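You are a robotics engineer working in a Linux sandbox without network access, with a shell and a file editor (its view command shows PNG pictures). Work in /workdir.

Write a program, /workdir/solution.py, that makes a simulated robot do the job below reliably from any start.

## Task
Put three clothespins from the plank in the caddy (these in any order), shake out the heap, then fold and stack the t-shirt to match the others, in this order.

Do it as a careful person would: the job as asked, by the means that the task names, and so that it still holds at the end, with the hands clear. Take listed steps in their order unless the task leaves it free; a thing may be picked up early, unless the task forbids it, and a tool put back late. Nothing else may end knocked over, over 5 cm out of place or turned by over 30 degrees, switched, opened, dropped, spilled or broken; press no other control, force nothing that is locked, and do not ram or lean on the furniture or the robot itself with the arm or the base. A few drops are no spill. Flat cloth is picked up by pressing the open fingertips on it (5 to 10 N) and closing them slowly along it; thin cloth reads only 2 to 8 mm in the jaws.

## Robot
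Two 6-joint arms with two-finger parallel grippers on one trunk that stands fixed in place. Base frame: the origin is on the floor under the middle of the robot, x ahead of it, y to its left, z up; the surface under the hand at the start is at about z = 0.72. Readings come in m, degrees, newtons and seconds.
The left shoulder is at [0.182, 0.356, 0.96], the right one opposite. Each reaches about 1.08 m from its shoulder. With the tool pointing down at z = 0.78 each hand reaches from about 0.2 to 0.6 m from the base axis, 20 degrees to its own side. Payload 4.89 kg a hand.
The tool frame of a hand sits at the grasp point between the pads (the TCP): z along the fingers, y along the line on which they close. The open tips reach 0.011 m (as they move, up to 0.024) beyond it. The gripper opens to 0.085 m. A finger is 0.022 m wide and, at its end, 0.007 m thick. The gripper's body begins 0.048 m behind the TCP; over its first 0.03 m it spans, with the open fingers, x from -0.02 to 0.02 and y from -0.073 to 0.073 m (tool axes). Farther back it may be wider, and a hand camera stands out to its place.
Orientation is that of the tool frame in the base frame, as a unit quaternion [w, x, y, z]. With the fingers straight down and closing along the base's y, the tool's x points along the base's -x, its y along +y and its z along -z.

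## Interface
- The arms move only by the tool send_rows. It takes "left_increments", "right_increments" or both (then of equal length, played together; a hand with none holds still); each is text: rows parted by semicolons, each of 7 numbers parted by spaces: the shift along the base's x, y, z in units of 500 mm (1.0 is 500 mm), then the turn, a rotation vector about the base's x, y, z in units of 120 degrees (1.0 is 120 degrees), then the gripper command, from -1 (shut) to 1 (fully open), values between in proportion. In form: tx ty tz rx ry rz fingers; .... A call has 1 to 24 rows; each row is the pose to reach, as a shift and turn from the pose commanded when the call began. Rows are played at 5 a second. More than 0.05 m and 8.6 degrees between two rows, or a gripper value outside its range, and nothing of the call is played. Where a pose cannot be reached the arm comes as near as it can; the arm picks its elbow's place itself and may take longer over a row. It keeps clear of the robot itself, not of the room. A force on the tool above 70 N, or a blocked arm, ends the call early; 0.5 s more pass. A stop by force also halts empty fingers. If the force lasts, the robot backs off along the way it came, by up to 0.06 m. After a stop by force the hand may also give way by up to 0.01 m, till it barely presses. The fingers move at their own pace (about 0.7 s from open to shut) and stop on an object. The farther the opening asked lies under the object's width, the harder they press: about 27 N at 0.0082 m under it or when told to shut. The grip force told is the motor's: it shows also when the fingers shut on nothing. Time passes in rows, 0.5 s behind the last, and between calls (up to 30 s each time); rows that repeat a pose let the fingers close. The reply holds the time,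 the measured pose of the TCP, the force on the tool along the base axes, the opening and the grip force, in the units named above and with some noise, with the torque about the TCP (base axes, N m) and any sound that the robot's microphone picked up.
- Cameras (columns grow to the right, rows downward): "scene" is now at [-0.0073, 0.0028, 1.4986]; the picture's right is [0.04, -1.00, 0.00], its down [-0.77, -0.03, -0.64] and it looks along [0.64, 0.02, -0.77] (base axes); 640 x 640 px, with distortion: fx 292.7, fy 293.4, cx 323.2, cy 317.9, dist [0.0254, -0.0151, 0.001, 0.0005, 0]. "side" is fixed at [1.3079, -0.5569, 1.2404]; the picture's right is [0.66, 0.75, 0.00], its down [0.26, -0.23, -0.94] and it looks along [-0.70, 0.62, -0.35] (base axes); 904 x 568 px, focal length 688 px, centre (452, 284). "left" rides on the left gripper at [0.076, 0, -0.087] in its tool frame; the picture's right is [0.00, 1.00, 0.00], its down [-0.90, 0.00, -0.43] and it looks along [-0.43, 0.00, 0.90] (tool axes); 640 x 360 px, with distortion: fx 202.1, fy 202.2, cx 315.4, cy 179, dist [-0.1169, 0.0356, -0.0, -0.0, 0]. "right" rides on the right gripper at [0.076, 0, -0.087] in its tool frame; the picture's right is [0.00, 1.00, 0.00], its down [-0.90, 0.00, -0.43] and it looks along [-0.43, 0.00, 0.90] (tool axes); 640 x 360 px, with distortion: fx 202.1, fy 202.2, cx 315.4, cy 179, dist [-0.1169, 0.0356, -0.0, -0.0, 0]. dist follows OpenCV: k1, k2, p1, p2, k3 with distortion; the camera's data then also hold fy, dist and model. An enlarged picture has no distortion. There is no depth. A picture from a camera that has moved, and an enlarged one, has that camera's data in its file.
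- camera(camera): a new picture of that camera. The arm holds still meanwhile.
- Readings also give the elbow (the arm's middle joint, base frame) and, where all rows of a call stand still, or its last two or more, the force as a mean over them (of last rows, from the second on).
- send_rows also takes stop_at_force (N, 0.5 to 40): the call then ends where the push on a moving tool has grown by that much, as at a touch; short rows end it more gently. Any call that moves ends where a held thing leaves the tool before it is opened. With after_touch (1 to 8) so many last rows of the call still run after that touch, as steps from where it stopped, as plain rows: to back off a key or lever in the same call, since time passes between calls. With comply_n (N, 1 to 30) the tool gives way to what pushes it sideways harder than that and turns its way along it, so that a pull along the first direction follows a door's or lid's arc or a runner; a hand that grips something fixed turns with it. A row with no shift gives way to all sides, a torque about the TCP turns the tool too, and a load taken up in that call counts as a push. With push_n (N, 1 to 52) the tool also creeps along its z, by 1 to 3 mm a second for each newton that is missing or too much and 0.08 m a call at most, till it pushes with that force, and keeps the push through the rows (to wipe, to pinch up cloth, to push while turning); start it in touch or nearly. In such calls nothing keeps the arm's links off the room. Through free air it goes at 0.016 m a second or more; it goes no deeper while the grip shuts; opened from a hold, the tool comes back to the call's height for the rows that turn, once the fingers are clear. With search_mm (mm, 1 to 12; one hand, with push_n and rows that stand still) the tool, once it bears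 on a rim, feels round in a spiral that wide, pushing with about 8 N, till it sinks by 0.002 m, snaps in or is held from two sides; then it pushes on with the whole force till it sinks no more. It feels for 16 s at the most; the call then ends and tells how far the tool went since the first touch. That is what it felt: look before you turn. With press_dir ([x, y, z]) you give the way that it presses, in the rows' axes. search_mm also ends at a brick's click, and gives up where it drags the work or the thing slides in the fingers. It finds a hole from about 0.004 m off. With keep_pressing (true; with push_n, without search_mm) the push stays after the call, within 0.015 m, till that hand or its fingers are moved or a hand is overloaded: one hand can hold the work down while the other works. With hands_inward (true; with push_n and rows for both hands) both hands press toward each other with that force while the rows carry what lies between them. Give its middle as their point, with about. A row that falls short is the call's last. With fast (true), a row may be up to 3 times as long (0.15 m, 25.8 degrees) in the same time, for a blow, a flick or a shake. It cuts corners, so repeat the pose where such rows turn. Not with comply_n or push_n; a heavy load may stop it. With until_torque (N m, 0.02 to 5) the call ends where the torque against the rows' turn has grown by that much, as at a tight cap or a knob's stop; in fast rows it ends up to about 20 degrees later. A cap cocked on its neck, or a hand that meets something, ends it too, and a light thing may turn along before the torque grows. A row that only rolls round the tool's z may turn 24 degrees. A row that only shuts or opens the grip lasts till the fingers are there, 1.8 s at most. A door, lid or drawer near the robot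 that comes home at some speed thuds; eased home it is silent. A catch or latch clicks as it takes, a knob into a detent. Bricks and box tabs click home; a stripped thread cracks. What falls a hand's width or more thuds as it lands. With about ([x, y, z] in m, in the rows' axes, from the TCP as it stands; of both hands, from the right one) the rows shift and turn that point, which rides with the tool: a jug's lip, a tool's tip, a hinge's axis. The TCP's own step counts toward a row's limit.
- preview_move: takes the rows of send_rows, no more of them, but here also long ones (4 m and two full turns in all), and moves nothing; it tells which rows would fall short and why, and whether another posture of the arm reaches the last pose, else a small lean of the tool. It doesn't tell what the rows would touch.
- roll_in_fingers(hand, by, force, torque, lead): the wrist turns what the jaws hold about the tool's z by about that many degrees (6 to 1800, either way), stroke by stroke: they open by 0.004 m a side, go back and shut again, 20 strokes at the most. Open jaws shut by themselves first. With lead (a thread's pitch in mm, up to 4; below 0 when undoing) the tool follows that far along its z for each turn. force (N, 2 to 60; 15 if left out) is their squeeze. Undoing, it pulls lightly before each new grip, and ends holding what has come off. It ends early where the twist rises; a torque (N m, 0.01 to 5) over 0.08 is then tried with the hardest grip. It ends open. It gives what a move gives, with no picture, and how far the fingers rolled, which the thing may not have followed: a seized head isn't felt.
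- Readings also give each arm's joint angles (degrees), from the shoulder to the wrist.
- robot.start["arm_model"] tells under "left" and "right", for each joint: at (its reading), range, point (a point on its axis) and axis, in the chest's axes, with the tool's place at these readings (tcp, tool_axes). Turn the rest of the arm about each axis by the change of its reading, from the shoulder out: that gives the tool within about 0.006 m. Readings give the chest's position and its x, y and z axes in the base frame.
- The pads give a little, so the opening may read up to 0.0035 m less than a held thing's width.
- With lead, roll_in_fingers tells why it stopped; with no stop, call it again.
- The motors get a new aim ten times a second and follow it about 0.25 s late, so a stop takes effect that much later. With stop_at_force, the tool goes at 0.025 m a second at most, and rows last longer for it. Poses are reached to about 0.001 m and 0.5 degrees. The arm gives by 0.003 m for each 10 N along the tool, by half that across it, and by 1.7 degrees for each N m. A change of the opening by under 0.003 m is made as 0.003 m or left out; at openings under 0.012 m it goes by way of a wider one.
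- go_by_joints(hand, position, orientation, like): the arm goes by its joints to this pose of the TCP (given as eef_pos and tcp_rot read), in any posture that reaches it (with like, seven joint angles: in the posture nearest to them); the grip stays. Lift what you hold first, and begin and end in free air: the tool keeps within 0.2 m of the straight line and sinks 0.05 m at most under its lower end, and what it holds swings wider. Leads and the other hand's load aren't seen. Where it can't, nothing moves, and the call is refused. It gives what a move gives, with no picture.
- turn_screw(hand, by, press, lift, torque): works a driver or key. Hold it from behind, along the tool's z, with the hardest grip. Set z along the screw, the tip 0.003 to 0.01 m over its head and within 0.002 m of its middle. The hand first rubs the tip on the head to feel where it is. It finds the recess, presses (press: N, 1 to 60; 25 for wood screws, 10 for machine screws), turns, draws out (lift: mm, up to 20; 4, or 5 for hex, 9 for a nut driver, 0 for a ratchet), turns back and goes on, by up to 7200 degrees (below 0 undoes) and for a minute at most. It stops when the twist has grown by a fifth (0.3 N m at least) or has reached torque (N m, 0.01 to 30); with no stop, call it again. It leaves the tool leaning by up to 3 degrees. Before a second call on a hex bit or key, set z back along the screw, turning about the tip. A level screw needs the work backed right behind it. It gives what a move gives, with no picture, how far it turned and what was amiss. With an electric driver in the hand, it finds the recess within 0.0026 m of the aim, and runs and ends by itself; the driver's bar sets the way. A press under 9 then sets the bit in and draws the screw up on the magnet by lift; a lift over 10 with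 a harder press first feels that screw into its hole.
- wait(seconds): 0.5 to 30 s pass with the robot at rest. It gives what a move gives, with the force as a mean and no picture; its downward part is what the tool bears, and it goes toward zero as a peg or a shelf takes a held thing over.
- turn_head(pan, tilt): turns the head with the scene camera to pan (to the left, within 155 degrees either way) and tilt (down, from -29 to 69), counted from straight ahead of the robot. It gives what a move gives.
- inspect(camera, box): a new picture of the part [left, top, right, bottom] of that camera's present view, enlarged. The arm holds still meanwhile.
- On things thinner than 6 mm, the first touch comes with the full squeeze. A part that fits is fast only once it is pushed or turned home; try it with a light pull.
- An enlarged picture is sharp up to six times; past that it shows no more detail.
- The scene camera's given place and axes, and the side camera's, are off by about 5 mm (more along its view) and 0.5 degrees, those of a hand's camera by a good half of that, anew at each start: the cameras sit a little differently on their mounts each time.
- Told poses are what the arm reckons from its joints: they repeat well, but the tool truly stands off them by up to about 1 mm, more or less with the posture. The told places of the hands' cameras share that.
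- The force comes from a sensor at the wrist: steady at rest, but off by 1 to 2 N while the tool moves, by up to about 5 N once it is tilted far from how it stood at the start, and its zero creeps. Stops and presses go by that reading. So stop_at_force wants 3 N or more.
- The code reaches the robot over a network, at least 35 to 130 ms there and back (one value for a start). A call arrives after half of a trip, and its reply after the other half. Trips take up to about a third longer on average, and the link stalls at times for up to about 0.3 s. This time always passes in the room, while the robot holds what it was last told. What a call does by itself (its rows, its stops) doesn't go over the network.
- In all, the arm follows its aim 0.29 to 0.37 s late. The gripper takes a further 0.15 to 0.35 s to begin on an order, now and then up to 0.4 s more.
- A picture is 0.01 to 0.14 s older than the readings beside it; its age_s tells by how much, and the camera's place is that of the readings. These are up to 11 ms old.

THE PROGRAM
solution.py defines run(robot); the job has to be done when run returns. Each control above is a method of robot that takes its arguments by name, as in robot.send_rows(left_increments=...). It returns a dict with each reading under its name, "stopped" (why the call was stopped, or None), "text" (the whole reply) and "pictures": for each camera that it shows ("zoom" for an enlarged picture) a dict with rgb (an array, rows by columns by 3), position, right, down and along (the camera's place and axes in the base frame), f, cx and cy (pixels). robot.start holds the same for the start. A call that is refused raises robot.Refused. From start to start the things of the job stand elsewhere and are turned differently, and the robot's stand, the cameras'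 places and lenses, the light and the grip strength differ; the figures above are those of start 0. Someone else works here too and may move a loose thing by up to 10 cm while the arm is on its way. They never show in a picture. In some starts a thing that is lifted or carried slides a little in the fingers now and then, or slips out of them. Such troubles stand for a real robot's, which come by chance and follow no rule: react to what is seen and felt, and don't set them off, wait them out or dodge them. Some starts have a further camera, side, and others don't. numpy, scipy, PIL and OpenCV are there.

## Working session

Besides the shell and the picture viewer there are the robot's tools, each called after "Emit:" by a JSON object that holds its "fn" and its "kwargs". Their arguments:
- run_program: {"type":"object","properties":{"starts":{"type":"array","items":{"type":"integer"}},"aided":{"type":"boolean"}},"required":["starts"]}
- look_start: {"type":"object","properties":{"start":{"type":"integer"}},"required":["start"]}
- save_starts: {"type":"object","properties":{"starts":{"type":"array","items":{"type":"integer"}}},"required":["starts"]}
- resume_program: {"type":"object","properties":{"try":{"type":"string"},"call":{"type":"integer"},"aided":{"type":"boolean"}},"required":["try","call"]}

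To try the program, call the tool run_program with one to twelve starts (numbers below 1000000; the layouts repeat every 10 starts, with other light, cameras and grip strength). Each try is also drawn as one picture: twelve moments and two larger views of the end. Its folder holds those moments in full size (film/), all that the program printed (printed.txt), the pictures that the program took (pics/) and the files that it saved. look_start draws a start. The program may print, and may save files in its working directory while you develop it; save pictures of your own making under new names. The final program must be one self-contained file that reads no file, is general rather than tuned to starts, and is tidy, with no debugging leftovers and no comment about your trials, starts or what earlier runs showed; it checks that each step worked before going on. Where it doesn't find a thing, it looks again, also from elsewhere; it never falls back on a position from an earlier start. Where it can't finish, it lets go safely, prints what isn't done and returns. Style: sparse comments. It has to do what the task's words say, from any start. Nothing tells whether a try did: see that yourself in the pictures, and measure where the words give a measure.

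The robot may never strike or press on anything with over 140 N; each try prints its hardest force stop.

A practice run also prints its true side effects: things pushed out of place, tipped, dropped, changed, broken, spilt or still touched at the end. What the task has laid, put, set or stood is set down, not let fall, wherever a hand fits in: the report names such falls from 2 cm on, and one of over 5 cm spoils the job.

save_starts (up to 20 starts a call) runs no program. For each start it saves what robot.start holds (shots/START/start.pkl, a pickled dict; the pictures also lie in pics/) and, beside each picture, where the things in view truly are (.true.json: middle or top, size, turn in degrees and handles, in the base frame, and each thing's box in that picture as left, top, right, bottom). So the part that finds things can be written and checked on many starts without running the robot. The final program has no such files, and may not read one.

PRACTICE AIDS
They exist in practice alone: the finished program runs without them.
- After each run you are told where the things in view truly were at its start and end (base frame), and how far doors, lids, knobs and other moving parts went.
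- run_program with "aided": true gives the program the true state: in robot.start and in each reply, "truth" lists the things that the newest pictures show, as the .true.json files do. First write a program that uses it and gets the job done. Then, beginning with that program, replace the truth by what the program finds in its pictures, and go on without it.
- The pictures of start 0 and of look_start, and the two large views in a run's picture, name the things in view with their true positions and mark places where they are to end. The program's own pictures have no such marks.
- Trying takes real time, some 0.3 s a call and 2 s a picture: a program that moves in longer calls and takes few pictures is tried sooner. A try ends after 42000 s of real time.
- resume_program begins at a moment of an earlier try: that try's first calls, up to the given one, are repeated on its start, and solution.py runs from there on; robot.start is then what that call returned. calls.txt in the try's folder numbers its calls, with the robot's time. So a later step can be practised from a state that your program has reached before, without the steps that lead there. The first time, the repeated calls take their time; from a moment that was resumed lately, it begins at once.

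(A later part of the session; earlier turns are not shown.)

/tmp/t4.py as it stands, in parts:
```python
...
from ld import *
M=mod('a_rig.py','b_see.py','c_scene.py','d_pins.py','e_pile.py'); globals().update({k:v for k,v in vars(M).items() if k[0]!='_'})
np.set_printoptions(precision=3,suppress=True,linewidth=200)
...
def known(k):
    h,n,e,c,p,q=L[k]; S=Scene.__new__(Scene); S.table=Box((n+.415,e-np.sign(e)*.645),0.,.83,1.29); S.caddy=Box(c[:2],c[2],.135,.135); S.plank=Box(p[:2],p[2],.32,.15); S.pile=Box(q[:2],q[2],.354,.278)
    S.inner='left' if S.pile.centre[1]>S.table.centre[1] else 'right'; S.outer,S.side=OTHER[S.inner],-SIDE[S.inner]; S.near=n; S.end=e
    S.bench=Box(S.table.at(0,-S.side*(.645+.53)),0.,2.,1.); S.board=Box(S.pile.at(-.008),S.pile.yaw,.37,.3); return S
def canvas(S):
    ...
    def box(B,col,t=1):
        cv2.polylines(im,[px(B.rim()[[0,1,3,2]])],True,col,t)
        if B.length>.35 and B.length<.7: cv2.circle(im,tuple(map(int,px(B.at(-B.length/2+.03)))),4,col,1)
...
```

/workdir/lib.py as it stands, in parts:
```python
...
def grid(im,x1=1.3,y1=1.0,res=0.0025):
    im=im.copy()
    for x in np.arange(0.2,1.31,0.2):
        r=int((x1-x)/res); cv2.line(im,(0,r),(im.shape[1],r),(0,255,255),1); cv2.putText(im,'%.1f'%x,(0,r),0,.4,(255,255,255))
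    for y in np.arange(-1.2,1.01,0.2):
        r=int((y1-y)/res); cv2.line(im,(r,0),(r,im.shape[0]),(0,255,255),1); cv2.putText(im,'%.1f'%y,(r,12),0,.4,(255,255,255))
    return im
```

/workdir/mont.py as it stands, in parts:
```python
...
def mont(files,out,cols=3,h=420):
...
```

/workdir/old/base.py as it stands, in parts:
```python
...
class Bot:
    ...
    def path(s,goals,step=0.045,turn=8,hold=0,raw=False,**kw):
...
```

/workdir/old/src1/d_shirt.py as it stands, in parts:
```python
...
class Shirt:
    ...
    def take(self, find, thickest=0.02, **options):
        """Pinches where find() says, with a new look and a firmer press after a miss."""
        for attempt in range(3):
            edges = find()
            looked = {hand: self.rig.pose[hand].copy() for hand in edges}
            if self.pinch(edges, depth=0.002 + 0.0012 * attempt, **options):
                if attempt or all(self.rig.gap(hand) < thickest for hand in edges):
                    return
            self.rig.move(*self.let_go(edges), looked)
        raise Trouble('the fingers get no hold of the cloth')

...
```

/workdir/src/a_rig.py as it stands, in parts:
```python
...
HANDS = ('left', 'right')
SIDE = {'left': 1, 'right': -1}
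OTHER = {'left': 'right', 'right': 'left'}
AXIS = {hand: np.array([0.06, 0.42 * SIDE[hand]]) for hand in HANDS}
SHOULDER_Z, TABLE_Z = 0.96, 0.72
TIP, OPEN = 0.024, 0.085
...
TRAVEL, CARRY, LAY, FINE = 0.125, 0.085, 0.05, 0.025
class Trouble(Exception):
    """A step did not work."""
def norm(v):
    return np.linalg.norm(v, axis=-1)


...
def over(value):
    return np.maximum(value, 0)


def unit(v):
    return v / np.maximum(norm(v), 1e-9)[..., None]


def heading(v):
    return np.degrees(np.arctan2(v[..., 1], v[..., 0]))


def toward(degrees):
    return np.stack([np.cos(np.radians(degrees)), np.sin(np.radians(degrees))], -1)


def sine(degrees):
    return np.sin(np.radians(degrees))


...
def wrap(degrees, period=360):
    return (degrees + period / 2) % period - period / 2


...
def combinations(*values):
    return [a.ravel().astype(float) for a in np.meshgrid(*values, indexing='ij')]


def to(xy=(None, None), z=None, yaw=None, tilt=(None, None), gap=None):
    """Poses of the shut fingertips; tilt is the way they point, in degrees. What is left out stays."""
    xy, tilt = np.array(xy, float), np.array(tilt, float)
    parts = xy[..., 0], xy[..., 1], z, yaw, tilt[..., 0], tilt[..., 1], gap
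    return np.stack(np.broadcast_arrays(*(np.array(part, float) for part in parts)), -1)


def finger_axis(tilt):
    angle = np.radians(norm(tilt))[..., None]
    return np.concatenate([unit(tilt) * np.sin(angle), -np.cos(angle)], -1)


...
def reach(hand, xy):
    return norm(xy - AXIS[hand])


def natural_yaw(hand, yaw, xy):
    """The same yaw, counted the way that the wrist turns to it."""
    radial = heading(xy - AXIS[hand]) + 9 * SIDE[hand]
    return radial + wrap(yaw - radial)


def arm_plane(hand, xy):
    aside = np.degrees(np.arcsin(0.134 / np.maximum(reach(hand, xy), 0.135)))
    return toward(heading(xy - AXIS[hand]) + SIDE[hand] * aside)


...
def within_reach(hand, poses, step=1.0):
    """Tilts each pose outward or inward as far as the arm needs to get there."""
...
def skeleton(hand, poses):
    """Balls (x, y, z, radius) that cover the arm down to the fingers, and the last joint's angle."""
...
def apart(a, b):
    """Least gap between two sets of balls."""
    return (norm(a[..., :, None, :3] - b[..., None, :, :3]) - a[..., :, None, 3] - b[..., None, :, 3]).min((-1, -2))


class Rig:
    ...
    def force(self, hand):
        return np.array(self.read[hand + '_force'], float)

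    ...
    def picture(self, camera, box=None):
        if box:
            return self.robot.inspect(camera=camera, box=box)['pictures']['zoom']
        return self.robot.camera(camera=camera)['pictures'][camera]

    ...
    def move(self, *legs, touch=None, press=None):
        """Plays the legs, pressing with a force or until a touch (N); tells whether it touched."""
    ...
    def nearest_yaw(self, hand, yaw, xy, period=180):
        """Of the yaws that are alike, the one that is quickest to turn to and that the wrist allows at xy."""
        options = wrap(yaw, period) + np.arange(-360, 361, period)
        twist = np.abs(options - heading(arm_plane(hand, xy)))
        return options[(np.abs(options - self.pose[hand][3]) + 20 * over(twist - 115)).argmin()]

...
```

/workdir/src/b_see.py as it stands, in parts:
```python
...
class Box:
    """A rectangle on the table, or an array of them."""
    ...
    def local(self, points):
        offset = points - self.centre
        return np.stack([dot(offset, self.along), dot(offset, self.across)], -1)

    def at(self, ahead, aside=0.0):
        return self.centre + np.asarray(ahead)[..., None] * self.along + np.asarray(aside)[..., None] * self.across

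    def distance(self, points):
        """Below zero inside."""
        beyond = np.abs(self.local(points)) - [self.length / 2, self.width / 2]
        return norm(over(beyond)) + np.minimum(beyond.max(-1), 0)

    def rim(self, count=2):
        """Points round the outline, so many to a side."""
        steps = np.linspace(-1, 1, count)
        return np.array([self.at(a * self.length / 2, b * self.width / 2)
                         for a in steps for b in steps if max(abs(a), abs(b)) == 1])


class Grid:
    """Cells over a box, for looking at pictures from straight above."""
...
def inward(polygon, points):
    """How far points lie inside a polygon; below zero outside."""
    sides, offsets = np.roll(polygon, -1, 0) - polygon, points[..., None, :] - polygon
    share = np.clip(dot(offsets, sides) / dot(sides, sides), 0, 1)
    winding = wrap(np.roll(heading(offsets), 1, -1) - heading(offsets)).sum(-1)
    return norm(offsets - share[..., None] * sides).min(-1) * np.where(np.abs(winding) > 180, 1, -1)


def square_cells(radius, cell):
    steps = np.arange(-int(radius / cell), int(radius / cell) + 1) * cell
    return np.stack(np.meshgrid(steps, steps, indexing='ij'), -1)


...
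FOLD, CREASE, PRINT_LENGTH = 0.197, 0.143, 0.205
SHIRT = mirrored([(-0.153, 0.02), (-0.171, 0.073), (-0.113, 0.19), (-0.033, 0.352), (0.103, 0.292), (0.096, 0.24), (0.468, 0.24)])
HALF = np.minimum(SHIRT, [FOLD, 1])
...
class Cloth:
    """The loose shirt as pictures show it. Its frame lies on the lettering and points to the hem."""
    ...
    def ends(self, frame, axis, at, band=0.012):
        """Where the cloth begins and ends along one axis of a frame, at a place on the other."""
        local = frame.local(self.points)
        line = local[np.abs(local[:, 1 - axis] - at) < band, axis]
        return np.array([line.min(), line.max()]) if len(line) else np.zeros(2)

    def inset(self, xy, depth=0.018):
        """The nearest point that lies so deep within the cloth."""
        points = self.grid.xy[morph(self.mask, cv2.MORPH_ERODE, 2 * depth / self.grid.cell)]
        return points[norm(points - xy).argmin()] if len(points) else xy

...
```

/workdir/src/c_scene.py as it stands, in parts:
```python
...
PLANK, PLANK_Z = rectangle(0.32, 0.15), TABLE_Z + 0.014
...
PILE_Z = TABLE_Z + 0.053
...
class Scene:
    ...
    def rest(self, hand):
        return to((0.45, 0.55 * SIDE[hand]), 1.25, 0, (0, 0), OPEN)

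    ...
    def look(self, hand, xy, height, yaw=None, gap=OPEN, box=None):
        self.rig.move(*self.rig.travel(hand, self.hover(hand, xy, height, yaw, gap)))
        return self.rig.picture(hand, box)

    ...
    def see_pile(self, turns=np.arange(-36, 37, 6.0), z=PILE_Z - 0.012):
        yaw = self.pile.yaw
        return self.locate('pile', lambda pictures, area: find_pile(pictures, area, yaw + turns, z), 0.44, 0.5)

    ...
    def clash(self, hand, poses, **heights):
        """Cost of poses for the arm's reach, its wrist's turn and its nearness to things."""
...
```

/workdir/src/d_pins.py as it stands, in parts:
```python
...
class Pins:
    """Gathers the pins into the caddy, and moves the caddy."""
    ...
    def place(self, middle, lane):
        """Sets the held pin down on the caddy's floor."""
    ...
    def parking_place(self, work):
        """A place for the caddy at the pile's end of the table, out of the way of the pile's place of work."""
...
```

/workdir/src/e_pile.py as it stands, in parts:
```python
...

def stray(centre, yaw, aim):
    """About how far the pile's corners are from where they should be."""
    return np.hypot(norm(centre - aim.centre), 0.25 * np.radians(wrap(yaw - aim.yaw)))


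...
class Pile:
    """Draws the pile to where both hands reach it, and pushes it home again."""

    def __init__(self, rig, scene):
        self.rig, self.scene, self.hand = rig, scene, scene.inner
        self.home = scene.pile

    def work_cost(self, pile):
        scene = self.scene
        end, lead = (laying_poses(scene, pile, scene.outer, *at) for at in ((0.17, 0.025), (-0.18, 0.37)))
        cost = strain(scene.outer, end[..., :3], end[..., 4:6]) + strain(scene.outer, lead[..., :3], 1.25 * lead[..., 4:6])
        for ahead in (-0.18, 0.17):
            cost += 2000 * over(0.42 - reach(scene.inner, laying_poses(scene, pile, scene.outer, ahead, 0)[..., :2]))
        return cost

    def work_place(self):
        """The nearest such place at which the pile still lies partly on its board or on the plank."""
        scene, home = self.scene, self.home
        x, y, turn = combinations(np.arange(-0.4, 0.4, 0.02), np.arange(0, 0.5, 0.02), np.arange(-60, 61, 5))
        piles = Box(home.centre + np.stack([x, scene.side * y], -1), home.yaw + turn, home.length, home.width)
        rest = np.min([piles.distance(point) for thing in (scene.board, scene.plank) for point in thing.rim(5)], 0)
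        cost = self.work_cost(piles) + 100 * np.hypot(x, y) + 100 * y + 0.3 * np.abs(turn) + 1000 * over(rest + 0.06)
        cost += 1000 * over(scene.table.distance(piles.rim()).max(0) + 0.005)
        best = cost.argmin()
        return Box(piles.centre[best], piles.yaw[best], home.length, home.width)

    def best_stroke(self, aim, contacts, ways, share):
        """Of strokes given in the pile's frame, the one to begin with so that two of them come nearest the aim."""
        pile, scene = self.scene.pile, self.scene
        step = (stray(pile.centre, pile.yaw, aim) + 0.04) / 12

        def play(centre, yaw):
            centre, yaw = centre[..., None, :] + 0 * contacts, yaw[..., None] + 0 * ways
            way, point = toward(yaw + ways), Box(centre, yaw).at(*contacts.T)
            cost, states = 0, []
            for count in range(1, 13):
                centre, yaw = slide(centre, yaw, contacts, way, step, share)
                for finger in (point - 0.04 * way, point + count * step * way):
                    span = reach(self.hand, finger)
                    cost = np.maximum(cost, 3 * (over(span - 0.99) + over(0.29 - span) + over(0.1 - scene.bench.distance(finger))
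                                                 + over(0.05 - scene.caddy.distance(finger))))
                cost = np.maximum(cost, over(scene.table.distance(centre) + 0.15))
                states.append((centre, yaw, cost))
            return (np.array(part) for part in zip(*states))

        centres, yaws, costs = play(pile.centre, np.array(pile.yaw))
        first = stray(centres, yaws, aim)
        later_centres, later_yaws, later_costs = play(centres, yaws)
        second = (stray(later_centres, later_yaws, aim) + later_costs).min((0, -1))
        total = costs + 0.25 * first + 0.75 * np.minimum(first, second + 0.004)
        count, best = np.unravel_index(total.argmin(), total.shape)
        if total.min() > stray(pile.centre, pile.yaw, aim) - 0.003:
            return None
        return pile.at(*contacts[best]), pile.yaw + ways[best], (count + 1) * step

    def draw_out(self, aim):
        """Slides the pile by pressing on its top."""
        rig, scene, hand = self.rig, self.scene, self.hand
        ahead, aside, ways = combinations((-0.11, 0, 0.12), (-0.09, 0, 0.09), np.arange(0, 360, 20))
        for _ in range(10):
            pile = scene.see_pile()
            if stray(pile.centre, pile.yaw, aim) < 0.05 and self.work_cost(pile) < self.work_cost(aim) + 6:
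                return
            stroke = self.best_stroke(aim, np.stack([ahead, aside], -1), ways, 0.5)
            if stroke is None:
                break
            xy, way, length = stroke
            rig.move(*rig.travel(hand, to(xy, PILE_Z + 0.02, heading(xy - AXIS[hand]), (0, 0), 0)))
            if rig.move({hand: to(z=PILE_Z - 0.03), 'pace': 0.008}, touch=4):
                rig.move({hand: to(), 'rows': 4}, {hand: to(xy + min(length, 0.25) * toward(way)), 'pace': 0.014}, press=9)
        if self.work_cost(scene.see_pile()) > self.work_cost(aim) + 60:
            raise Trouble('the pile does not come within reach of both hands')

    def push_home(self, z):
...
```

View /workdir/v/m.jpg

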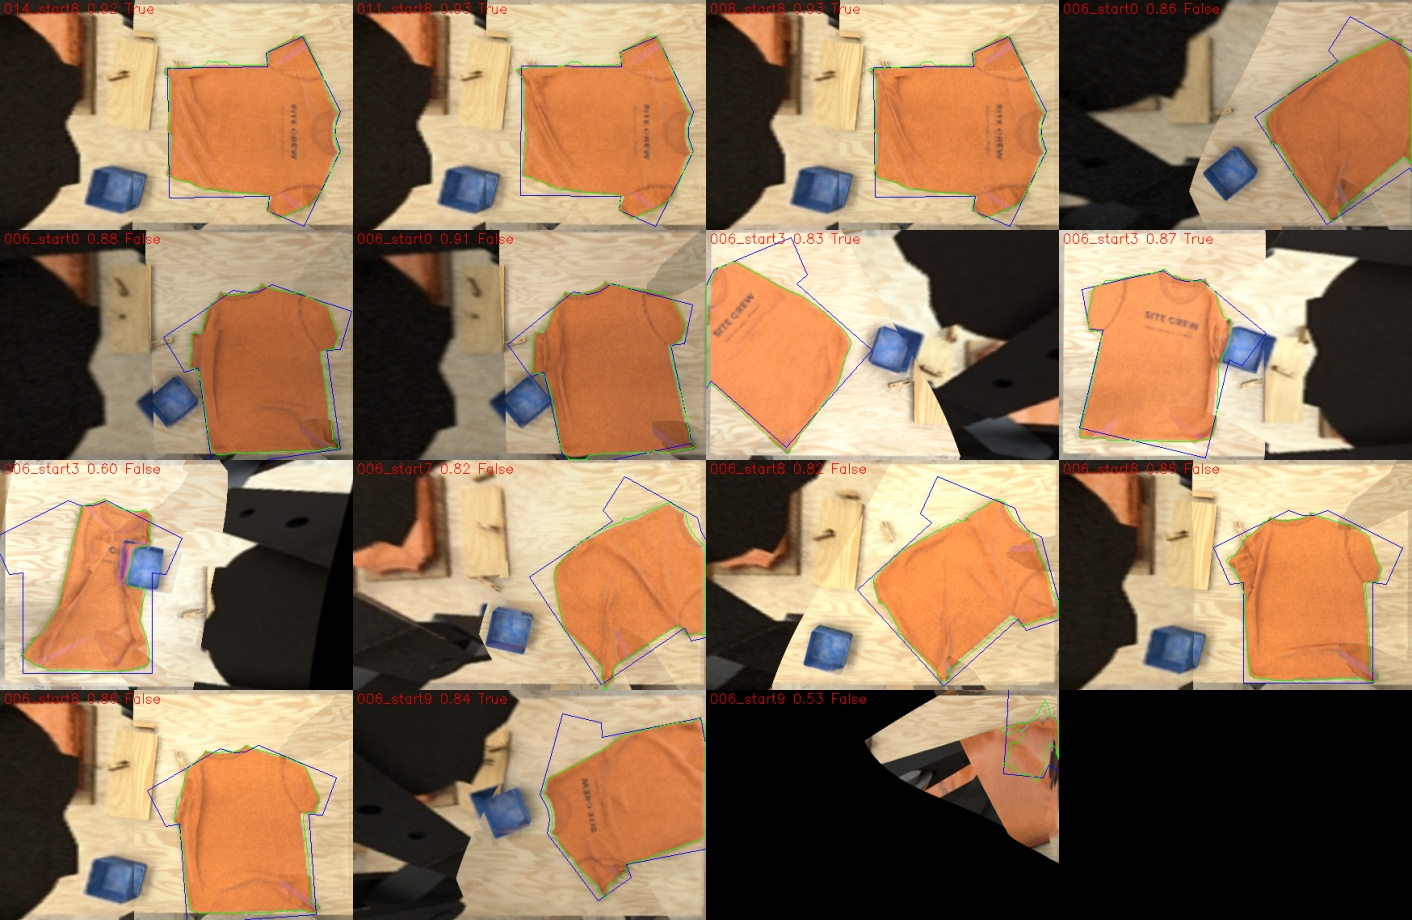

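```bash
cd /workdir && git -C /workdir status >/dev/null 2>&1; mv src/e_pile.py src/f_pile.py && cat > src/e_line.py <<'E'
# Pairs of points by which the shirt is held, in its own frame.
SHOULDERS = [((-0.1, 0.17), (-0.1, -0.17))]
HEM = [((0.46, 0.23), (0.46, -0.23))]
FLANKS = [((0.46, s * 0.23), (0.08, s * 0.29)) for s in (1, -1)]
WAIST = [((FOLD, 0.22), (FOLD, -0.22))]
CREASES = [((-0.05, s * CREASE), (FOLD - 0.025, s * CREASE)) for s in (1, -1)]
PITCHES = np.array([0.0, 10, 19, 27, 34, -10, -20, -30, -40])

# How far short of their end and how high the hands are while they lay one side under and the chest over it.
DRAPE = [(-0.025, 0.56), (0.215, 0.336), (0.305, 0.306), (0.275, 0.3), (0.0, 0.022)]


def both_ways(pairs):
    return [np.array(pair)[::order] for pair in pairs for order in (1, -1)]


def line_through(left, right):
    """The line from the right hand to the left one."""
    return Box((left + right) / 2, wrap(heading(left - right) - 90) + 90, norm(left - right))


def held_line(frame, pair):
    return line_through(frame.at(*pair[0]), frame.at(*pair[1]))


def body_side(pair):
    """The side of the hands' line on which the shirt's chest lies."""
    return np.sign(line_through(*pair).local(0)[1])


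def tips_of(line, back=0.0):
    return {hand: line.at(SIDE[hand] * line.length / 2, back) for hand in HANDS}


def awkward(line, limit, back=0.0):
    """Cost of having the hands at a line's ends: too far out, too close in, or one in the other arm's way."""
    tips, cost, gaps, crossed = tips_of(line, back), 0, [], True
    for hand, tip in tips.items():
        span = reach(hand, tip)
        ahead, aside = np.moveaxis(Box(tip, heading(tip - AXIS[hand])).local(tips[OTHER[hand]]), -1, 0)
        gaps.append(np.hypot(over(ahead), aside))
        crossed = crossed & (SIDE[hand] * aside > 0)
        cost = cost + over(span - limit) + 8 * over(span - limit - 0.04) + 5 * over(0.36 - span) + 5 * over(0.28 - tip[..., 0])
    gap = np.minimum(*gaps) * np.where(crossed, -1, 1)
    return cost + over(0.18 - gap) + 5 * over(0.12 - gap)


def drape_cost(pile, pair):
    line = held_line(Box(pile.at(-0.011), pile.yaw), pair)
    return awkward(line, 0.99) + awkward(line, 0.99, 0.3 * body_side(pair))


def stop(line, z, back=0.0, pace=CARRY, roll=0.0):
    return np.array([*line.at(0, back), line.yaw, line.length, z, roll, pace])


def in_steps(stops):
    """Adds stops where the line turns or goes far, so that the hands keep their distance."""
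    steps = [stops[0]]
    for a, b in zip(stops, stops[1:]):
        count = int(max(abs(b[2] - a[2]) / 12, norm((b - a)[[0, 1, 4]]) / 0.3)) + 1
        steps += [np.append((a + (b - a) * k / count)[:6], b[6]) for k in range(1, count + 1)]
    return np.array(steps)


class Hands:
    """Takes cloth up, and moves both hands as the ends of one line so that the cloth between them stays spread."""

    def __init__(self, rig, scene):
        self.rig, self.scene = rig, scene
        self.pitch, self.depth = dict.fromkeys(HANDS, 0.0), 0.002

    def line(self):
        return line_through(*(self.rig.pose[hand][:2] for hand in HANDS))

    def poses(self, hand, stops, pitch):
        line, facing = Box(stops[:, :2], stops[:, 2], stops[:, 3]), -90 - 90 * SIDE[hand]
        flip = 180 * np.round((self.rig.pose[hand][3] - self.line().yaw - facing) / 180)
        tilt = pitch * toward(line.yaw + facing) + stops[:, 5:6] * line.across
        return to(tips_of(line)[hand], stops[:, 4], line.yaw + facing + flip, tilt)

    def legs(self, *stops):
        stops = in_steps([stop(self.line(), min(self.rig.pose[hand][2] for hand in HANDS)), *stops])[1:]
        poses = [self.poses(hand, stops, self.pitch[hand]) for hand in HANDS]
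        return [{'left': left, 'right': right, 'pace': pace} for left, right, pace in zip(*poses, stops[:, 6])]

    def lean_for(self, *stops):
        """Chooses how both hands lean along their line at these stops; tells whether the arms fit there."""
        stops, costs, balls = in_steps(stops), [], []
        for hand in HANDS:
            wanted = np.array([self.poses(hand, stops, pitch) for pitch in PITCHES])
            poses = within_reach(hand, wanted.reshape(-1, 7), 2.5).reshape(wanted.shape)
            forced = norm(poses[..., 4:6] - wanted[..., 4:6])
            costs.append(self.scene.clash(hand, poses).max(1) + 0.4 * np.abs(PITCHES) + 0.3 * forced.mean(1)
                         + 12 * (forced * (stops[:, 4] < PLANK_Z + 0.001)).max(1))
            balls.append(skeleton(hand, poses)[0])
        gap = np.array([apart(left, balls[1]).min(1) for left in balls[0]])
        cost = costs[0][:, None] + costs[1] + 1000 * over(0.06 - gap) + 8000 * over(0.02 - gap)
        self.pitch = dict(zip(HANDS, PITCHES[list(np.unravel_index(cost.argmin(), cost.shape))]))
        return cost.min() < 300

    def level(self, xy):
        return PLANK_Z if self.scene.plank.distance(xy) < 0.028 else TABLE_Z

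    def pinch(self, poses, jaw, *before, sweep=0.0):
        """Presses the open fingertips on the cloth and shuts them along it; tells whether every hand has some."""
        def leg(up, shut, **options):
            return {hand: to(pose[:2] + shut * sweep, self.level(pose[:2]) - self.depth + 0.011 * sine(norm(pose[4:6])) + up,
                             pose[3], pose[4:6], (1 - shut) * jaw) for hand, pose in poses.items()} | options

        self.rig.move(*before, leg(0.09, 0), leg(0.045, 0), leg(0.018, 0), leg(0.006, 0), leg(0, 0, rows=2),
                      leg(0, 0.35), leg(0, 0.7), leg(0.001, 1 - 0.01 / jaw), leg(0.001, 1, rows=2))
        held = all(self.rig.holds(hand) for hand in poses)
        self.depth = 0.002 if held else min(self.depth + 0.0012, 0.0045)
        return held

    def pinch_line(self, line, jaw):
        poses = {hand: self.poses(hand, stop(line, TABLE_Z)[None], self.pitch[hand])[0] for hand in HANDS}
        if not self.pinch(poses, jaw, *self.legs(stop(line, TABLE_Z + 0.12, pace=TRAVEL))):
            self.rig.move(*self.withdraw(HANDS, jaw))
            raise Trouble('the fingers get no hold of the cloth')

    def pinch_tip(self, hand, tip, way, jaw, slack):
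        """The hand follows the closing, so that the finger on the cloth stands still."""
        rig, xy = self.rig, tip + (jaw / 2 - 0.007) * way
        flip, turn, pitch = combinations((90, -90), np.arange(-slack, slack + 1, 5), PITCHES)
        yaw = natural_yaw(hand, heading(way) + flip + turn, xy)
        poses = to(xy, self.level(xy), yaw, pitch[:, None] * toward(yaw))
        gap = apart(skeleton(hand, poses)[0], skeleton(OTHER[hand], rig.sent[OTHER[hand]])[0])
        cost = self.scene.clash(hand, poses) + 0.7 * np.abs(turn) + np.abs(pitch) + 0.1 * np.abs(yaw - rig.pose[hand][3])
        cost += 4000 * over(0.04 - gap)
        if cost.min() > 300:
            raise Trouble('the cloth is out of reach')
        pose = poses[cost.argmin()]
        closing = toward(pose[3] + 90)
        return self.pinch({hand: pose}, jaw, sweep=closing * np.sign(closing @ way) * (jaw / 2 - 0.003))

    def withdraw(self, hands, gap=0.03):
        """The legs that open these hands and draw the fingers out of the cloth."""
        back = {hand: self.rig.pose[hand][:3] - 0.05 * finger_axis(self.rig.sent[hand][4:6]) for hand in hands}
        return [{hand: to(gap=gap) for hand in hands}, {hand: to(xyz[:2], xyz[2]) for hand, xyz in back.items()} | {'pace': FINE},
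                {hand: to(z=xyz[2] + 0.06) for hand, xyz in back.items()}]

    def shake(self, hands, z, stroke=0.08):
        """The legs of two sharp strokes down from z and back."""
        return [{hand: to(z=z - down) for hand in hands} for down in (stroke, 0, stroke, 0, 0)]

    def tauten(self, line, z, most):
        """Draws the hands apart until the cloth between them is just taut; gives that line."""
        def tension():
            return (self.rig.force('right') - self.rig.force('left'))[:2] @ line.along / 2

        slack, step, line = tension(), 0.05, Box(line.centre, line.yaw, line.length)
        while line.length < most:
            line.length, step = line.length + step, 0.03
            self.rig.move(*self.legs(stop(line, z), stop(line, z)))
            pull = tension() - slack
            if pull > 1.2:
                line.length -= min(over(pull - 2.5) / 150, 0.04)
                break
        return line


E
cat > src/g_shirt.py <<'E'
class Shirt:
    """Shakes the heap out, folds the hem half under, and then the sides as it lays the shirt on the pile."""

    def __init__(self, rig, scene, pile):
        self.rig, self.scene, self.pile, self.hands = rig, scene, pile, Hands(rig, scene)
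        self.grid = Grid(scene.table, 0.003, 0.01)
        taken = np.vstack([scene.caddy.rim(), scene.plank.rim()])[:, 1]
        self.limit = scene.side * (scene.side * taken).max()
        self.middle = self.spot = np.array([scene.near + 0.4, (scene.end + self.limit) / 2])

    def see(self, pictures, z=TABLE_Z + 0.006):
        return Cloth(self.grid, pictures, z, self.scene.pile.distance(self.grid.xy) > 0.04)

    def overview(self, *before):
        """Both hands look down on the shirt, each from its own side."""
        poses = {}
        for hand, xy in tips_of(Box(self.spot, 90, 0.38)).items():
            xy = AXIS[hand] + unit(xy - AXIS[hand]) * np.clip(reach(hand, xy), 0.35, 0.86)
            poses[hand] = to(xy, TABLE_Z + 0.42, -90 * SIDE[hand], (0, 0), OPEN)
        self.rig.move(*before, poses)
        cloth = self.see([self.rig.picture(hand) for hand in HANDS])
        self.spot = cloth.points.mean(0)
        return cloth

    def take_tip(self, hand, view, score, jaw=0.046, thickest=0.009, z=TABLE_Z + 0.006):
        """Pinches the tip of the cloth that scores highest, with a new look after a miss."""
        for attempt in range(3):
            cloth = self.see([self.scene.look(hand, *view)], z)
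            scores = score(cloth.points) - 5 * over(self.scene.table.distance(cloth.points) + 0.02)
            if self.hands.pinch_tip(hand, *cloth.tip(scores), jaw, 45) and (attempt or self.rig.gap(hand) < thickest):
                return cloth
            self.rig.move(*self.hands.withdraw([hand], jaw))
        raise Trouble('the fingers get no hold of the cloth')

    def hang_up(self):
        """The outer hand lifts the heap by a corner, shakes it and trails it; the inner one takes the lowest tip."""
        rig, scene, hand = self.rig, self.scene, self.scene.outer
        rig.move({scene.inner: scene.rest(scene.inner)})
        self.take_tip(hand, (self.spot, 0.42), lambda xy: norm(xy - xy.mean(0)) - 3 * over(reach(hand, xy) - 0.93),
                      0.06, OPEN, TABLE_Z + 0.015)
        top = np.array([scene.near + 0.14, self.limit + scene.side * 0.16])
        top[0] = max(top[0], AXIS[hand][0] + np.sqrt(over(0.5 ** 2 - (top[1] - AXIS[hand][1]) ** 2)))
        way = unit(np.array([scene.near + 0.66, scene.end - scene.side * 0.1]) - top)
        start, yaw = rig.pose[hand][:2], rig.nearest_yaw(hand, heading(top - AXIS[hand]), top)
        rig.move({hand: to(z=TABLE_Z + 0.06), 'pace': 0.03}, {hand: to(start + 0.3 * (top - start), 1.15), 'pace': CARRY},
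                 {hand: to(top, 1.6, yaw, 45 * arm_plane(hand, top))}, *self.hands.shake([hand], 1.6))
        rig.move({hand: to(top + 0.1 * way, 1.49), 'pace': CARRY}, {hand: to(top + 0.35 * way, 1.31), 'pace': CARRY},
                 {hand: to(top + 0.58 * way, 1.2, tilt=20 * way), 'pace': CARRY})
        tip = top + 0.1 * way
        self.take_tip(scene.inner, (tip, 0.25, rig.nearest_yaw(scene.inner, heading(way) + 90, tip)), lambda xy: -(xy @ way))

    def stretch_out(self, lifted, line, z, most):
        """Brings both hands up to a line, and shakes the shirt between them before and after pulling it taut."""
        rig, hands = self.rig, self.hands
        hands.pitch = dict.fromkeys(HANDS, 0.0)
        rig.move({lifted: to(z=TABLE_Z + 0.06), 'pace': 0.03},
                 {hand: to(xy, z, rig.nearest_yaw(hand, line.yaw, xy), (0, 0)) for hand, xy in tips_of(line).items()},
                 *hands.shake(HANDS, z))
        return hands.tauten(line, z, most)

    def span(self):
        return norm(self.rig.pose['left'][:3] - self.rig.pose['right'][:3])

    def open_diagonal(self):
        """Lays the shirt down between the two corners, and trades one for the corner that trails; tells if the print is up."""
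        rig, scene, hands = self.rig, self.scene, self.hands
        line = Box(self.middle + [0.05, scene.side * 0.03], 90, min(self.span(), 0.66))
        line = self.stretch_out(scene.inner, line, 1.36, 0.76)
        low = hands.legs(stop(line, 1.24, -0.17), stop(Box(line.centre, 90, line.length - 0.02), TABLE_Z + 0.04, 0.37, 0.06))
        low[-1][scene.inner][2] += 0.1
        rig.move(*hands.shake(HANDS, 1.36)[:-1], *low)
        rig.move(*hands.withdraw([scene.outer], 0.05))
        cloth = self.take_tip(scene.outer, (line.at(0, 0.08), 0.4, 0), lambda xy: xy @ toward(-12 * scene.side))
        return bool(cloth.chest)

    def shake_out(self):
        """Ends with the shirt laid flat from a hem corner in the inner hand and a sleeve in the outer one."""
        scene = self.scene
        self.hang_up()
        side = 1 if self.open_diagonal() else -1
        line = self.stretch_out(scene.outer, Box(self.middle, 90, self.span() - 0.04), 1.4, 0.68)
        pair, = [pair for pair in both_ways(FLANKS) if pair[HANDS.index(scene.inner), 0] > FOLD and body_side(pair) == side]
        _, stops, self.spot = self.plan(line, pair, SHIRT, line.length)
        self.hands.lean_for(stop(line, 1.4), *stops)
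        self.lay(stops)

    def grip_cost(self, line):
        scene, cost = self.scene, awkward(line, 0.87)
        for xy in tips_of(line).values():
            cost = cost + 5 * over(scene.table.distance(xy) + 0.04) + 3 * over(0.05 - np.abs(scene.plank.distance(xy)))
            cost = cost + 3 * over(0.1 - scene.pile.distance(xy)) + 3 * over(0.08 - scene.caddy.distance(xy))
        return cost

    def stack_cost(self, frame, pair, pile):
        line = held_line(frame, pair)
        return self.grip_cost(line) + drape_cost(pile, pair) + 0.001 * np.abs(line.yaw - held_line(pile, pair).yaw)

    def places(self, shape):
        """Frames in which the shape lies on the free table and can be taken for the next fold, and their costs."""
        scene = self.scene
        x, y, yaw = combinations(np.arange(-0.27, 0.28, 0.03), np.arange(-0.54, 0.55, 0.03), np.arange(0, 360, 7.5))
        frames = Box(scene.table.at(x, y), yaw)
        if shape is HALF:
            cost = np.min([self.stack_cost(frames, pair, self.pile.work) for pair in both_ways(CREASES)], 0)
        else:
            cost = np.min([self.grip_cost(held_line(frames, pair)) for pair in both_ways(WAIST)], 0)
        best = np.argsort(cost + over(scene.table.distance(frames.at(*shape.T[..., None])) + 0.015).mean(0))[:5000]
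        cells = square_cells(0.5, 0.09).reshape(-1, 2)
        cells = np.vstack([shape, cells[inward(shape, cells) > 0]])
        frames = Box(frames.centre[best], yaw[best])
        points = frames.at(*cells.T[..., None])
        each = over(scene.table.distance(points) + 0.015) + 0.01 * (scene.plank.distance(points) < 0.01)
        for thing in (scene.caddy, scene.pile, self.pile.work if shape is HALF else scene.board):
            each += 2 * over(0.06 - thing.distance(points))
        return frames, cost[best] + np.where(np.abs(cells[:, 1]) > 0.25, 0.4, 1) @ each

    def plan(self, start, pair, shape, span, places=None):
        """The cost and the stops of laying the shape down from this hold, and where its middle will be."""
        frames, cost = places or self.places(shape)
        side, drop = body_side(pair), np.abs(line_through(*pair).local(shape)[:, 1]).max()
        lines = held_line(frames, pair)
        lines.length = span
        halfway = Box((start.centre + lines.at(0, 0.8 * side * drop)) / 2, (start.yaw + lines.yaw) / 2, span)
        cost = cost + awkward(lines, 0.94) + awkward(lines, 0.97, 0.8 * side * drop) + awkward(halfway, 0.97)
        cost += 0.0003 * np.abs(lines.yaw - start.yaw) + 0.2 * awkward(lines, 0.97, side * (drop + 0.06))
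        best = cost.argmin()
        line, backs = Box(lines.centre[best], lines.yaw[best], span), np.linspace(0.8 * drop, drop + 0.06, 8)
        back = side * backs[(awkward(line, 0.99, side * backs) - 0.5 * backs).argmin()]
        stops = [stop(line, TABLE_Z + drop + 0.13, back), stop(line, TABLE_Z + drop + 0.02, back),
                 stop(line, TABLE_Z + 0.76 * drop, 0.8 * side * drop, LAY), stop(line, TABLE_Z + 0.025, 0, LAY, 15 * side)]
        return cost[best], stops, Box(frames.centre[best], frames.yaw[best]).at(shape[:, 0].mean() + 0.07 * (shape is SHIRT))

    def lay(self, stops, *lift):
        """Carries the shirt to the first stop, shakes it there, and lays it down through the others."""
        rig, hands = self.rig, self.hands
        rig.move(*hands.legs(*lift, stops[0]), *hands.shake(HANDS, stops[0][4], 0.06))
        if not all(rig.holds(hand) for hand in HANDS):
            raise Trouble('the shirt has slipped')
        rig.move(*hands.legs(*stops, stops[-1]))
        rig.move(*hands.withdraw(HANDS))

    def transfer(self, line, stops, jaw):
        """Takes the shirt at a line's ends and lays it down again; False, with nothing done, if the arms do not fit."""
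        lift = [stop(line, TABLE_Z + 0.06, pace=0.03), stop(Box(line.centre, line.yaw, stops[0][3]), stops[0][4] - 0.04)]
        if not self.hands.lean_for(stop(line, TABLE_Z), *lift, *stops):
            return False
        self.hands.pinch_line(line, jaw)
        self.lay(stops, *lift)
        return True

    def lay_anew(self, holds, shape, jaw):
        """Lays the shape out by the best of these (line, pair, span, cost) holds."""
        places = self.places(shape)
        plans = [(line, *self.plan(line, pair, shape, span, places), cost + self.grip_cost(line)) for line, pair, span, cost in holds]
        for line, _, stops, spot, _ in sorted(plans, key=lambda plan: plan[1] + plan[4])[:3]:
            if self.transfer(line, stops, jaw):
                self.spot = spot
                return True
        return False

    def spread(self, cloth, frame, shape):
        """Takes the open shirt by two corners and lays it out again, with the print up."""
        holds = []
        for pair in both_ways(SHOULDERS + (HEM + FLANKS if shape is SHIRT else [])):
            points = np.array([cloth.inset(frame.at(*point)) for point in pair])
            line, missed = line_through(*points), norm(frame.local(points) - pair).sum()
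            span = np.clip(norm(pair[0] - pair[1]) - 0.01, line.length + 0.01, line.length + 0.06)
            holds.append((line, frame.local(points) * [1, 1 if cloth.chest else -1], span, missed))
        return self.lay_anew(holds, SHIRT, 0.046)

    def fold_across(self, cloth, frame):
        """Lifts the flat shirt by its waist, and lays it down with the hem half underneath."""
        low, high = cloth.ends(frame, 1, FOLD)
        if min(-low, high) < 0.195 or max(-low, high) > 0.28:
            return False
        pairs = both_ways([((FOLD, min(high, 0.245) - 0.02), (FOLD, max(low, -0.245) + 0.02))])
        return self.lay_anew([(held_line(frame, pair), pair, 0.465, 0) for pair in pairs], HALF, 0.06)

    def half_frame(self, cloth, frame):
        """The frame of the half-folded shirt, set by its fold; None unless that lies square and in its place."""
        folds = np.array([cloth.ends(frame, 0, aside)[1] for aside in (-0.13, 0, 0.13)])
        necks = np.array([cloth.ends(frame, 0, aside)[0] for aside in (-0.073, 0.073)])
        low, high = cloth.ends(frame, 1, 0.14)
        if np.ptp(folds) > 0.03 or abs(folds.mean() - necks.mean() - 0.365) > 0.02 or min(-low, high) < 0.2:
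            return None
        return Box(frame.at(folds.mean() - FOLD), frame.yaw - 0.6 * np.degrees((folds[2] - folds[0]) / 0.26))

    def stack(self, frame):
        """Lifts the shirt along one crease, and lays it on the pile with both sides underneath."""
        pile = self.scene.pile
        for pair in sorted(both_ways(CREASES), key=lambda pair: self.stack_cost(frame, pair, pile))[:2]:
            line, side = held_line(Box(pile.at(-0.013), pile.yaw), pair * [1, 0.131 / CREASE]), body_side(pair)
            line.length += 0.015
            stops = [stop(line, PILE_Z + 0.62, side * DRAPE[0][0])]
            stops += [stop(line, PILE_Z - 0.005 + z, side * back, 0.04, 22 * side * (back == 0)) for back, z in DRAPE]
            if self.transfer(held_line(frame, pair), stops, 0.065):
                return True
        return False

    def put_down(self):
        """After a mishap: lays what still hangs in a hand on the free table, and lifts both hands clear."""
        rig, scene = self.rig, self.scene
        holders = [hand for hand in (scene.outer, scene.inner) if rig.holds(hand)][:1]
        free = [hand for hand in HANDS if hand not in holders]
        rig.move(*self.hands.withdraw(free, OPEN))
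        rig.move({hand: to(z=max(rig.pose[hand][2], 1.15)) for hand in free}, {hand: scene.rest(hand) for hand in free})
        for hand in holders:
            xy = AXIS[hand] + unit(self.middle - AXIS[hand]) * min(reach(hand, self.middle), 0.88)
            rig.move({hand: to(z=1.55), 'pace': CARRY}, {hand: to(xy), 'pace': CARRY},
                     {hand: to(z=TABLE_Z + 0.1, tilt=(0, 0)), 'pace': 0.06})
            rig.move(*self.hands.withdraw([hand], OPEN))
        self.spot = self.middle if holders else self.spot

    def advance(self, first):
        """Looks at the shirt and does the step that its state calls for; tells whether it now lies on the pile."""
        cloth = self.overview()
        frame, shape, fit = cloth.pose()
        if fit > 0.68 and not first:
            half = cloth.chest and shape is HALF and self.half_frame(cloth, frame)
            if half and not self.pile.drawn:
                self.rig.move({self.scene.outer: self.scene.rest(self.scene.outer)})
                self.pile.draw_out()
                return False
            if half and self.stack(half):
                return True
            if cloth.chest and shape is SHIRT and fit > 0.76 and self.fold_across(cloth, frame):
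                return False
            if self.spread(cloth, frame, shape):
                return False
        self.shake_out()
        return False

    def do(self):
        for step in range(ROUNDS):
            try:
                if self.advance(step == 0):
                    return
            except Trouble:
                self.put_down()
        raise Trouble('the shirt does not come to lie as it should')


ROUNDS = 14
E
python - <<'E'
s=open('/workdir/src/f_pile.py').read()
a=s.index('def stray'); s=s[a:]
a=s.index('    def __init__'); b=s.index('    def work_place')
s=s[:a]+'''    def __init__(self, rig, scene):
        self.rig, self.scene, self.hand = rig, scene, scene.inner
        self.home, self.drawn = scene.pile, False
        self.work = self.work_place()

    @staticmethod
    def work_cost(pile):
        return 1000 * np.min([drape_cost(pile, pair) for pair in both_ways(CREASES)], 0)

'''+s[b:]
s=s.replace("def draw_out(self, aim):","def draw_out(self):").replace('''        rig, scene, hand = self.rig, self.scene, self.hand
        ahead, aside, ways''','''        rig, scene, hand, aim = self.rig, self.scene, self.hand, self.work
        ahead, aside, ways''')
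s=s.replace("ways, 0.5)","ways, 0.7)")
s=s.replace('''        for _ in range(10):
            pile = scene.see_pile()
            if stray(pile.centre, pile.yaw, aim) < 0.05 and self.work_cost(pile) < self.work_cost(aim) + 6:
                return
            stroke = self.best_stroke(aim, np.stack([ahead, aside], -1), ways, 0.7)
            if stroke is None:
                break
''','''        for attempt in range(11):
            pile = scene.see_pile()
            there = stray(pile.centre, pile.yaw, aim) < 0.05 and self.work_cost(pile) < self.work_cost(aim) + 15
            stroke = not there and attempt < 10 and self.best_stroke(aim, np.stack([ahead, aside], -1), ways, 0.7, 0.25)
            if not stroke:
                break
''')
s=s.replace('''xy + min(length, 0.25) * toward(way)), 'pace': 0.014}, press=9)
        if self.work_cost(scene.see_pile()) > self.work_cost(aim) + 60:
            raise Trouble('the pile does not come within reach of both hands')
''','''xy + length * toward(way)), 'pace': 0.014}, press=9)
        if self.work_cost(pile) > self.work_cost(aim) + 150:
            raise Trouble('the pile does not come within reach of both hands')
        self.drawn = True
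''')
s=s.replace("def best_stroke(self, aim, contacts, ways, share):","def best_stroke(self, aim, contacts, ways, share, longest):")
s=s.replace('''        return pile.at(*contacts[best]), pile.yaw + ways[best], (count + 1) * step
''','''        count = min(count, int(longest / step) - 1)
        scene.pile = Box(centres[count, best], yaws[count, best], pile.length, pile.width)
        return pile.at(*contacts[best]), pile.yaw + ways[best], (count + 1) * step
''')
open('/workdir/src/f_pile.py','w').write(s)
E
sed -i "s/'e_pile.py')/'e_line.py','f_pile.py','g_shirt.py')/" t4.py
cat > /tmp/t7.py <<'E'
import sys; sys.path.insert(0,'/workdir')
from t4 import *
ims=[]
for k in range(10):
    S=known(k); t0=time.time(); P=Pile(None,S); W=P.work; N=Pins(None,S)
    park=N.parking_place(W); im,px,box=canvas(S); box(W,(0,0,255),2); S.caddy=Box(park,S.caddy.yaw,.135,.135); box(S.caddy,(255,0,0))
    print(k,'work',W.centre,W.yaw,'cost %.1f'%P.work_cost(W),[round(float(drape_cost(W,p)),3) for p in both_ways(CREASES)],'park',park,'%.1fs'%(time.time()-t0))
    ims.append(im)
mont(ims,'v/m.jpg',4,250)
E
python /tmp/t7.py
```

```text
0 work [0.733 0.312] 64.0 cost 0.3 [4.646, 0.005, 4.555, 0.0] park [0.53 0.73] 0.2s
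1 work [0.758 0.272] 60.0 cost 0.0 [4.404, 0.0, 4.317, 0.001] park [0.49 0.62] 0.1s
2 work [0.811 0.193] 54.0 cost 0.0 [4.149, 0.001, 4.064, 0.0] park [0.51 0.27] 0.1s
3 work [ 0.628 -0.33 ] 123.0 cost 4.2 [1.799, 0.004, 1.761, 0.007] park [ 0.835 -0.82 ] 0.1s
4 work [0.765 0.283] 61.0 cost 0.5 [4.654, 0.005, 4.565, 0.001] park [0.6  0.62] 0.1s
5 work [0.77 0.27] 60.0 cost 0.0 [4.548, 0.0, 4.459, 0.0] park [0.6  0.66] 0.1s
6 work [ 0.754 -0.42 ] 121.0 cost 17.1 [4.371, 0.017, 4.305, 0.02] park [ 0.835 -0.808] 0.1s
7 work [0.7  0.34] 67.0 cost 0.5 [4.645, 0.006, 4.552, 0.001] park [0.44 0.47] 0.2s
8 work [0.737 0.29 ] 61.0 cost 1.0 [4.354, 0.001, 4.269, 0.003] park [0.45 0.73] 0.1s
9 work [0.692 0.341] 68.0 cost 0.0 [4.582, 0.003, 4.487, 0.0] park [0.48 0.62] 0.1s
```

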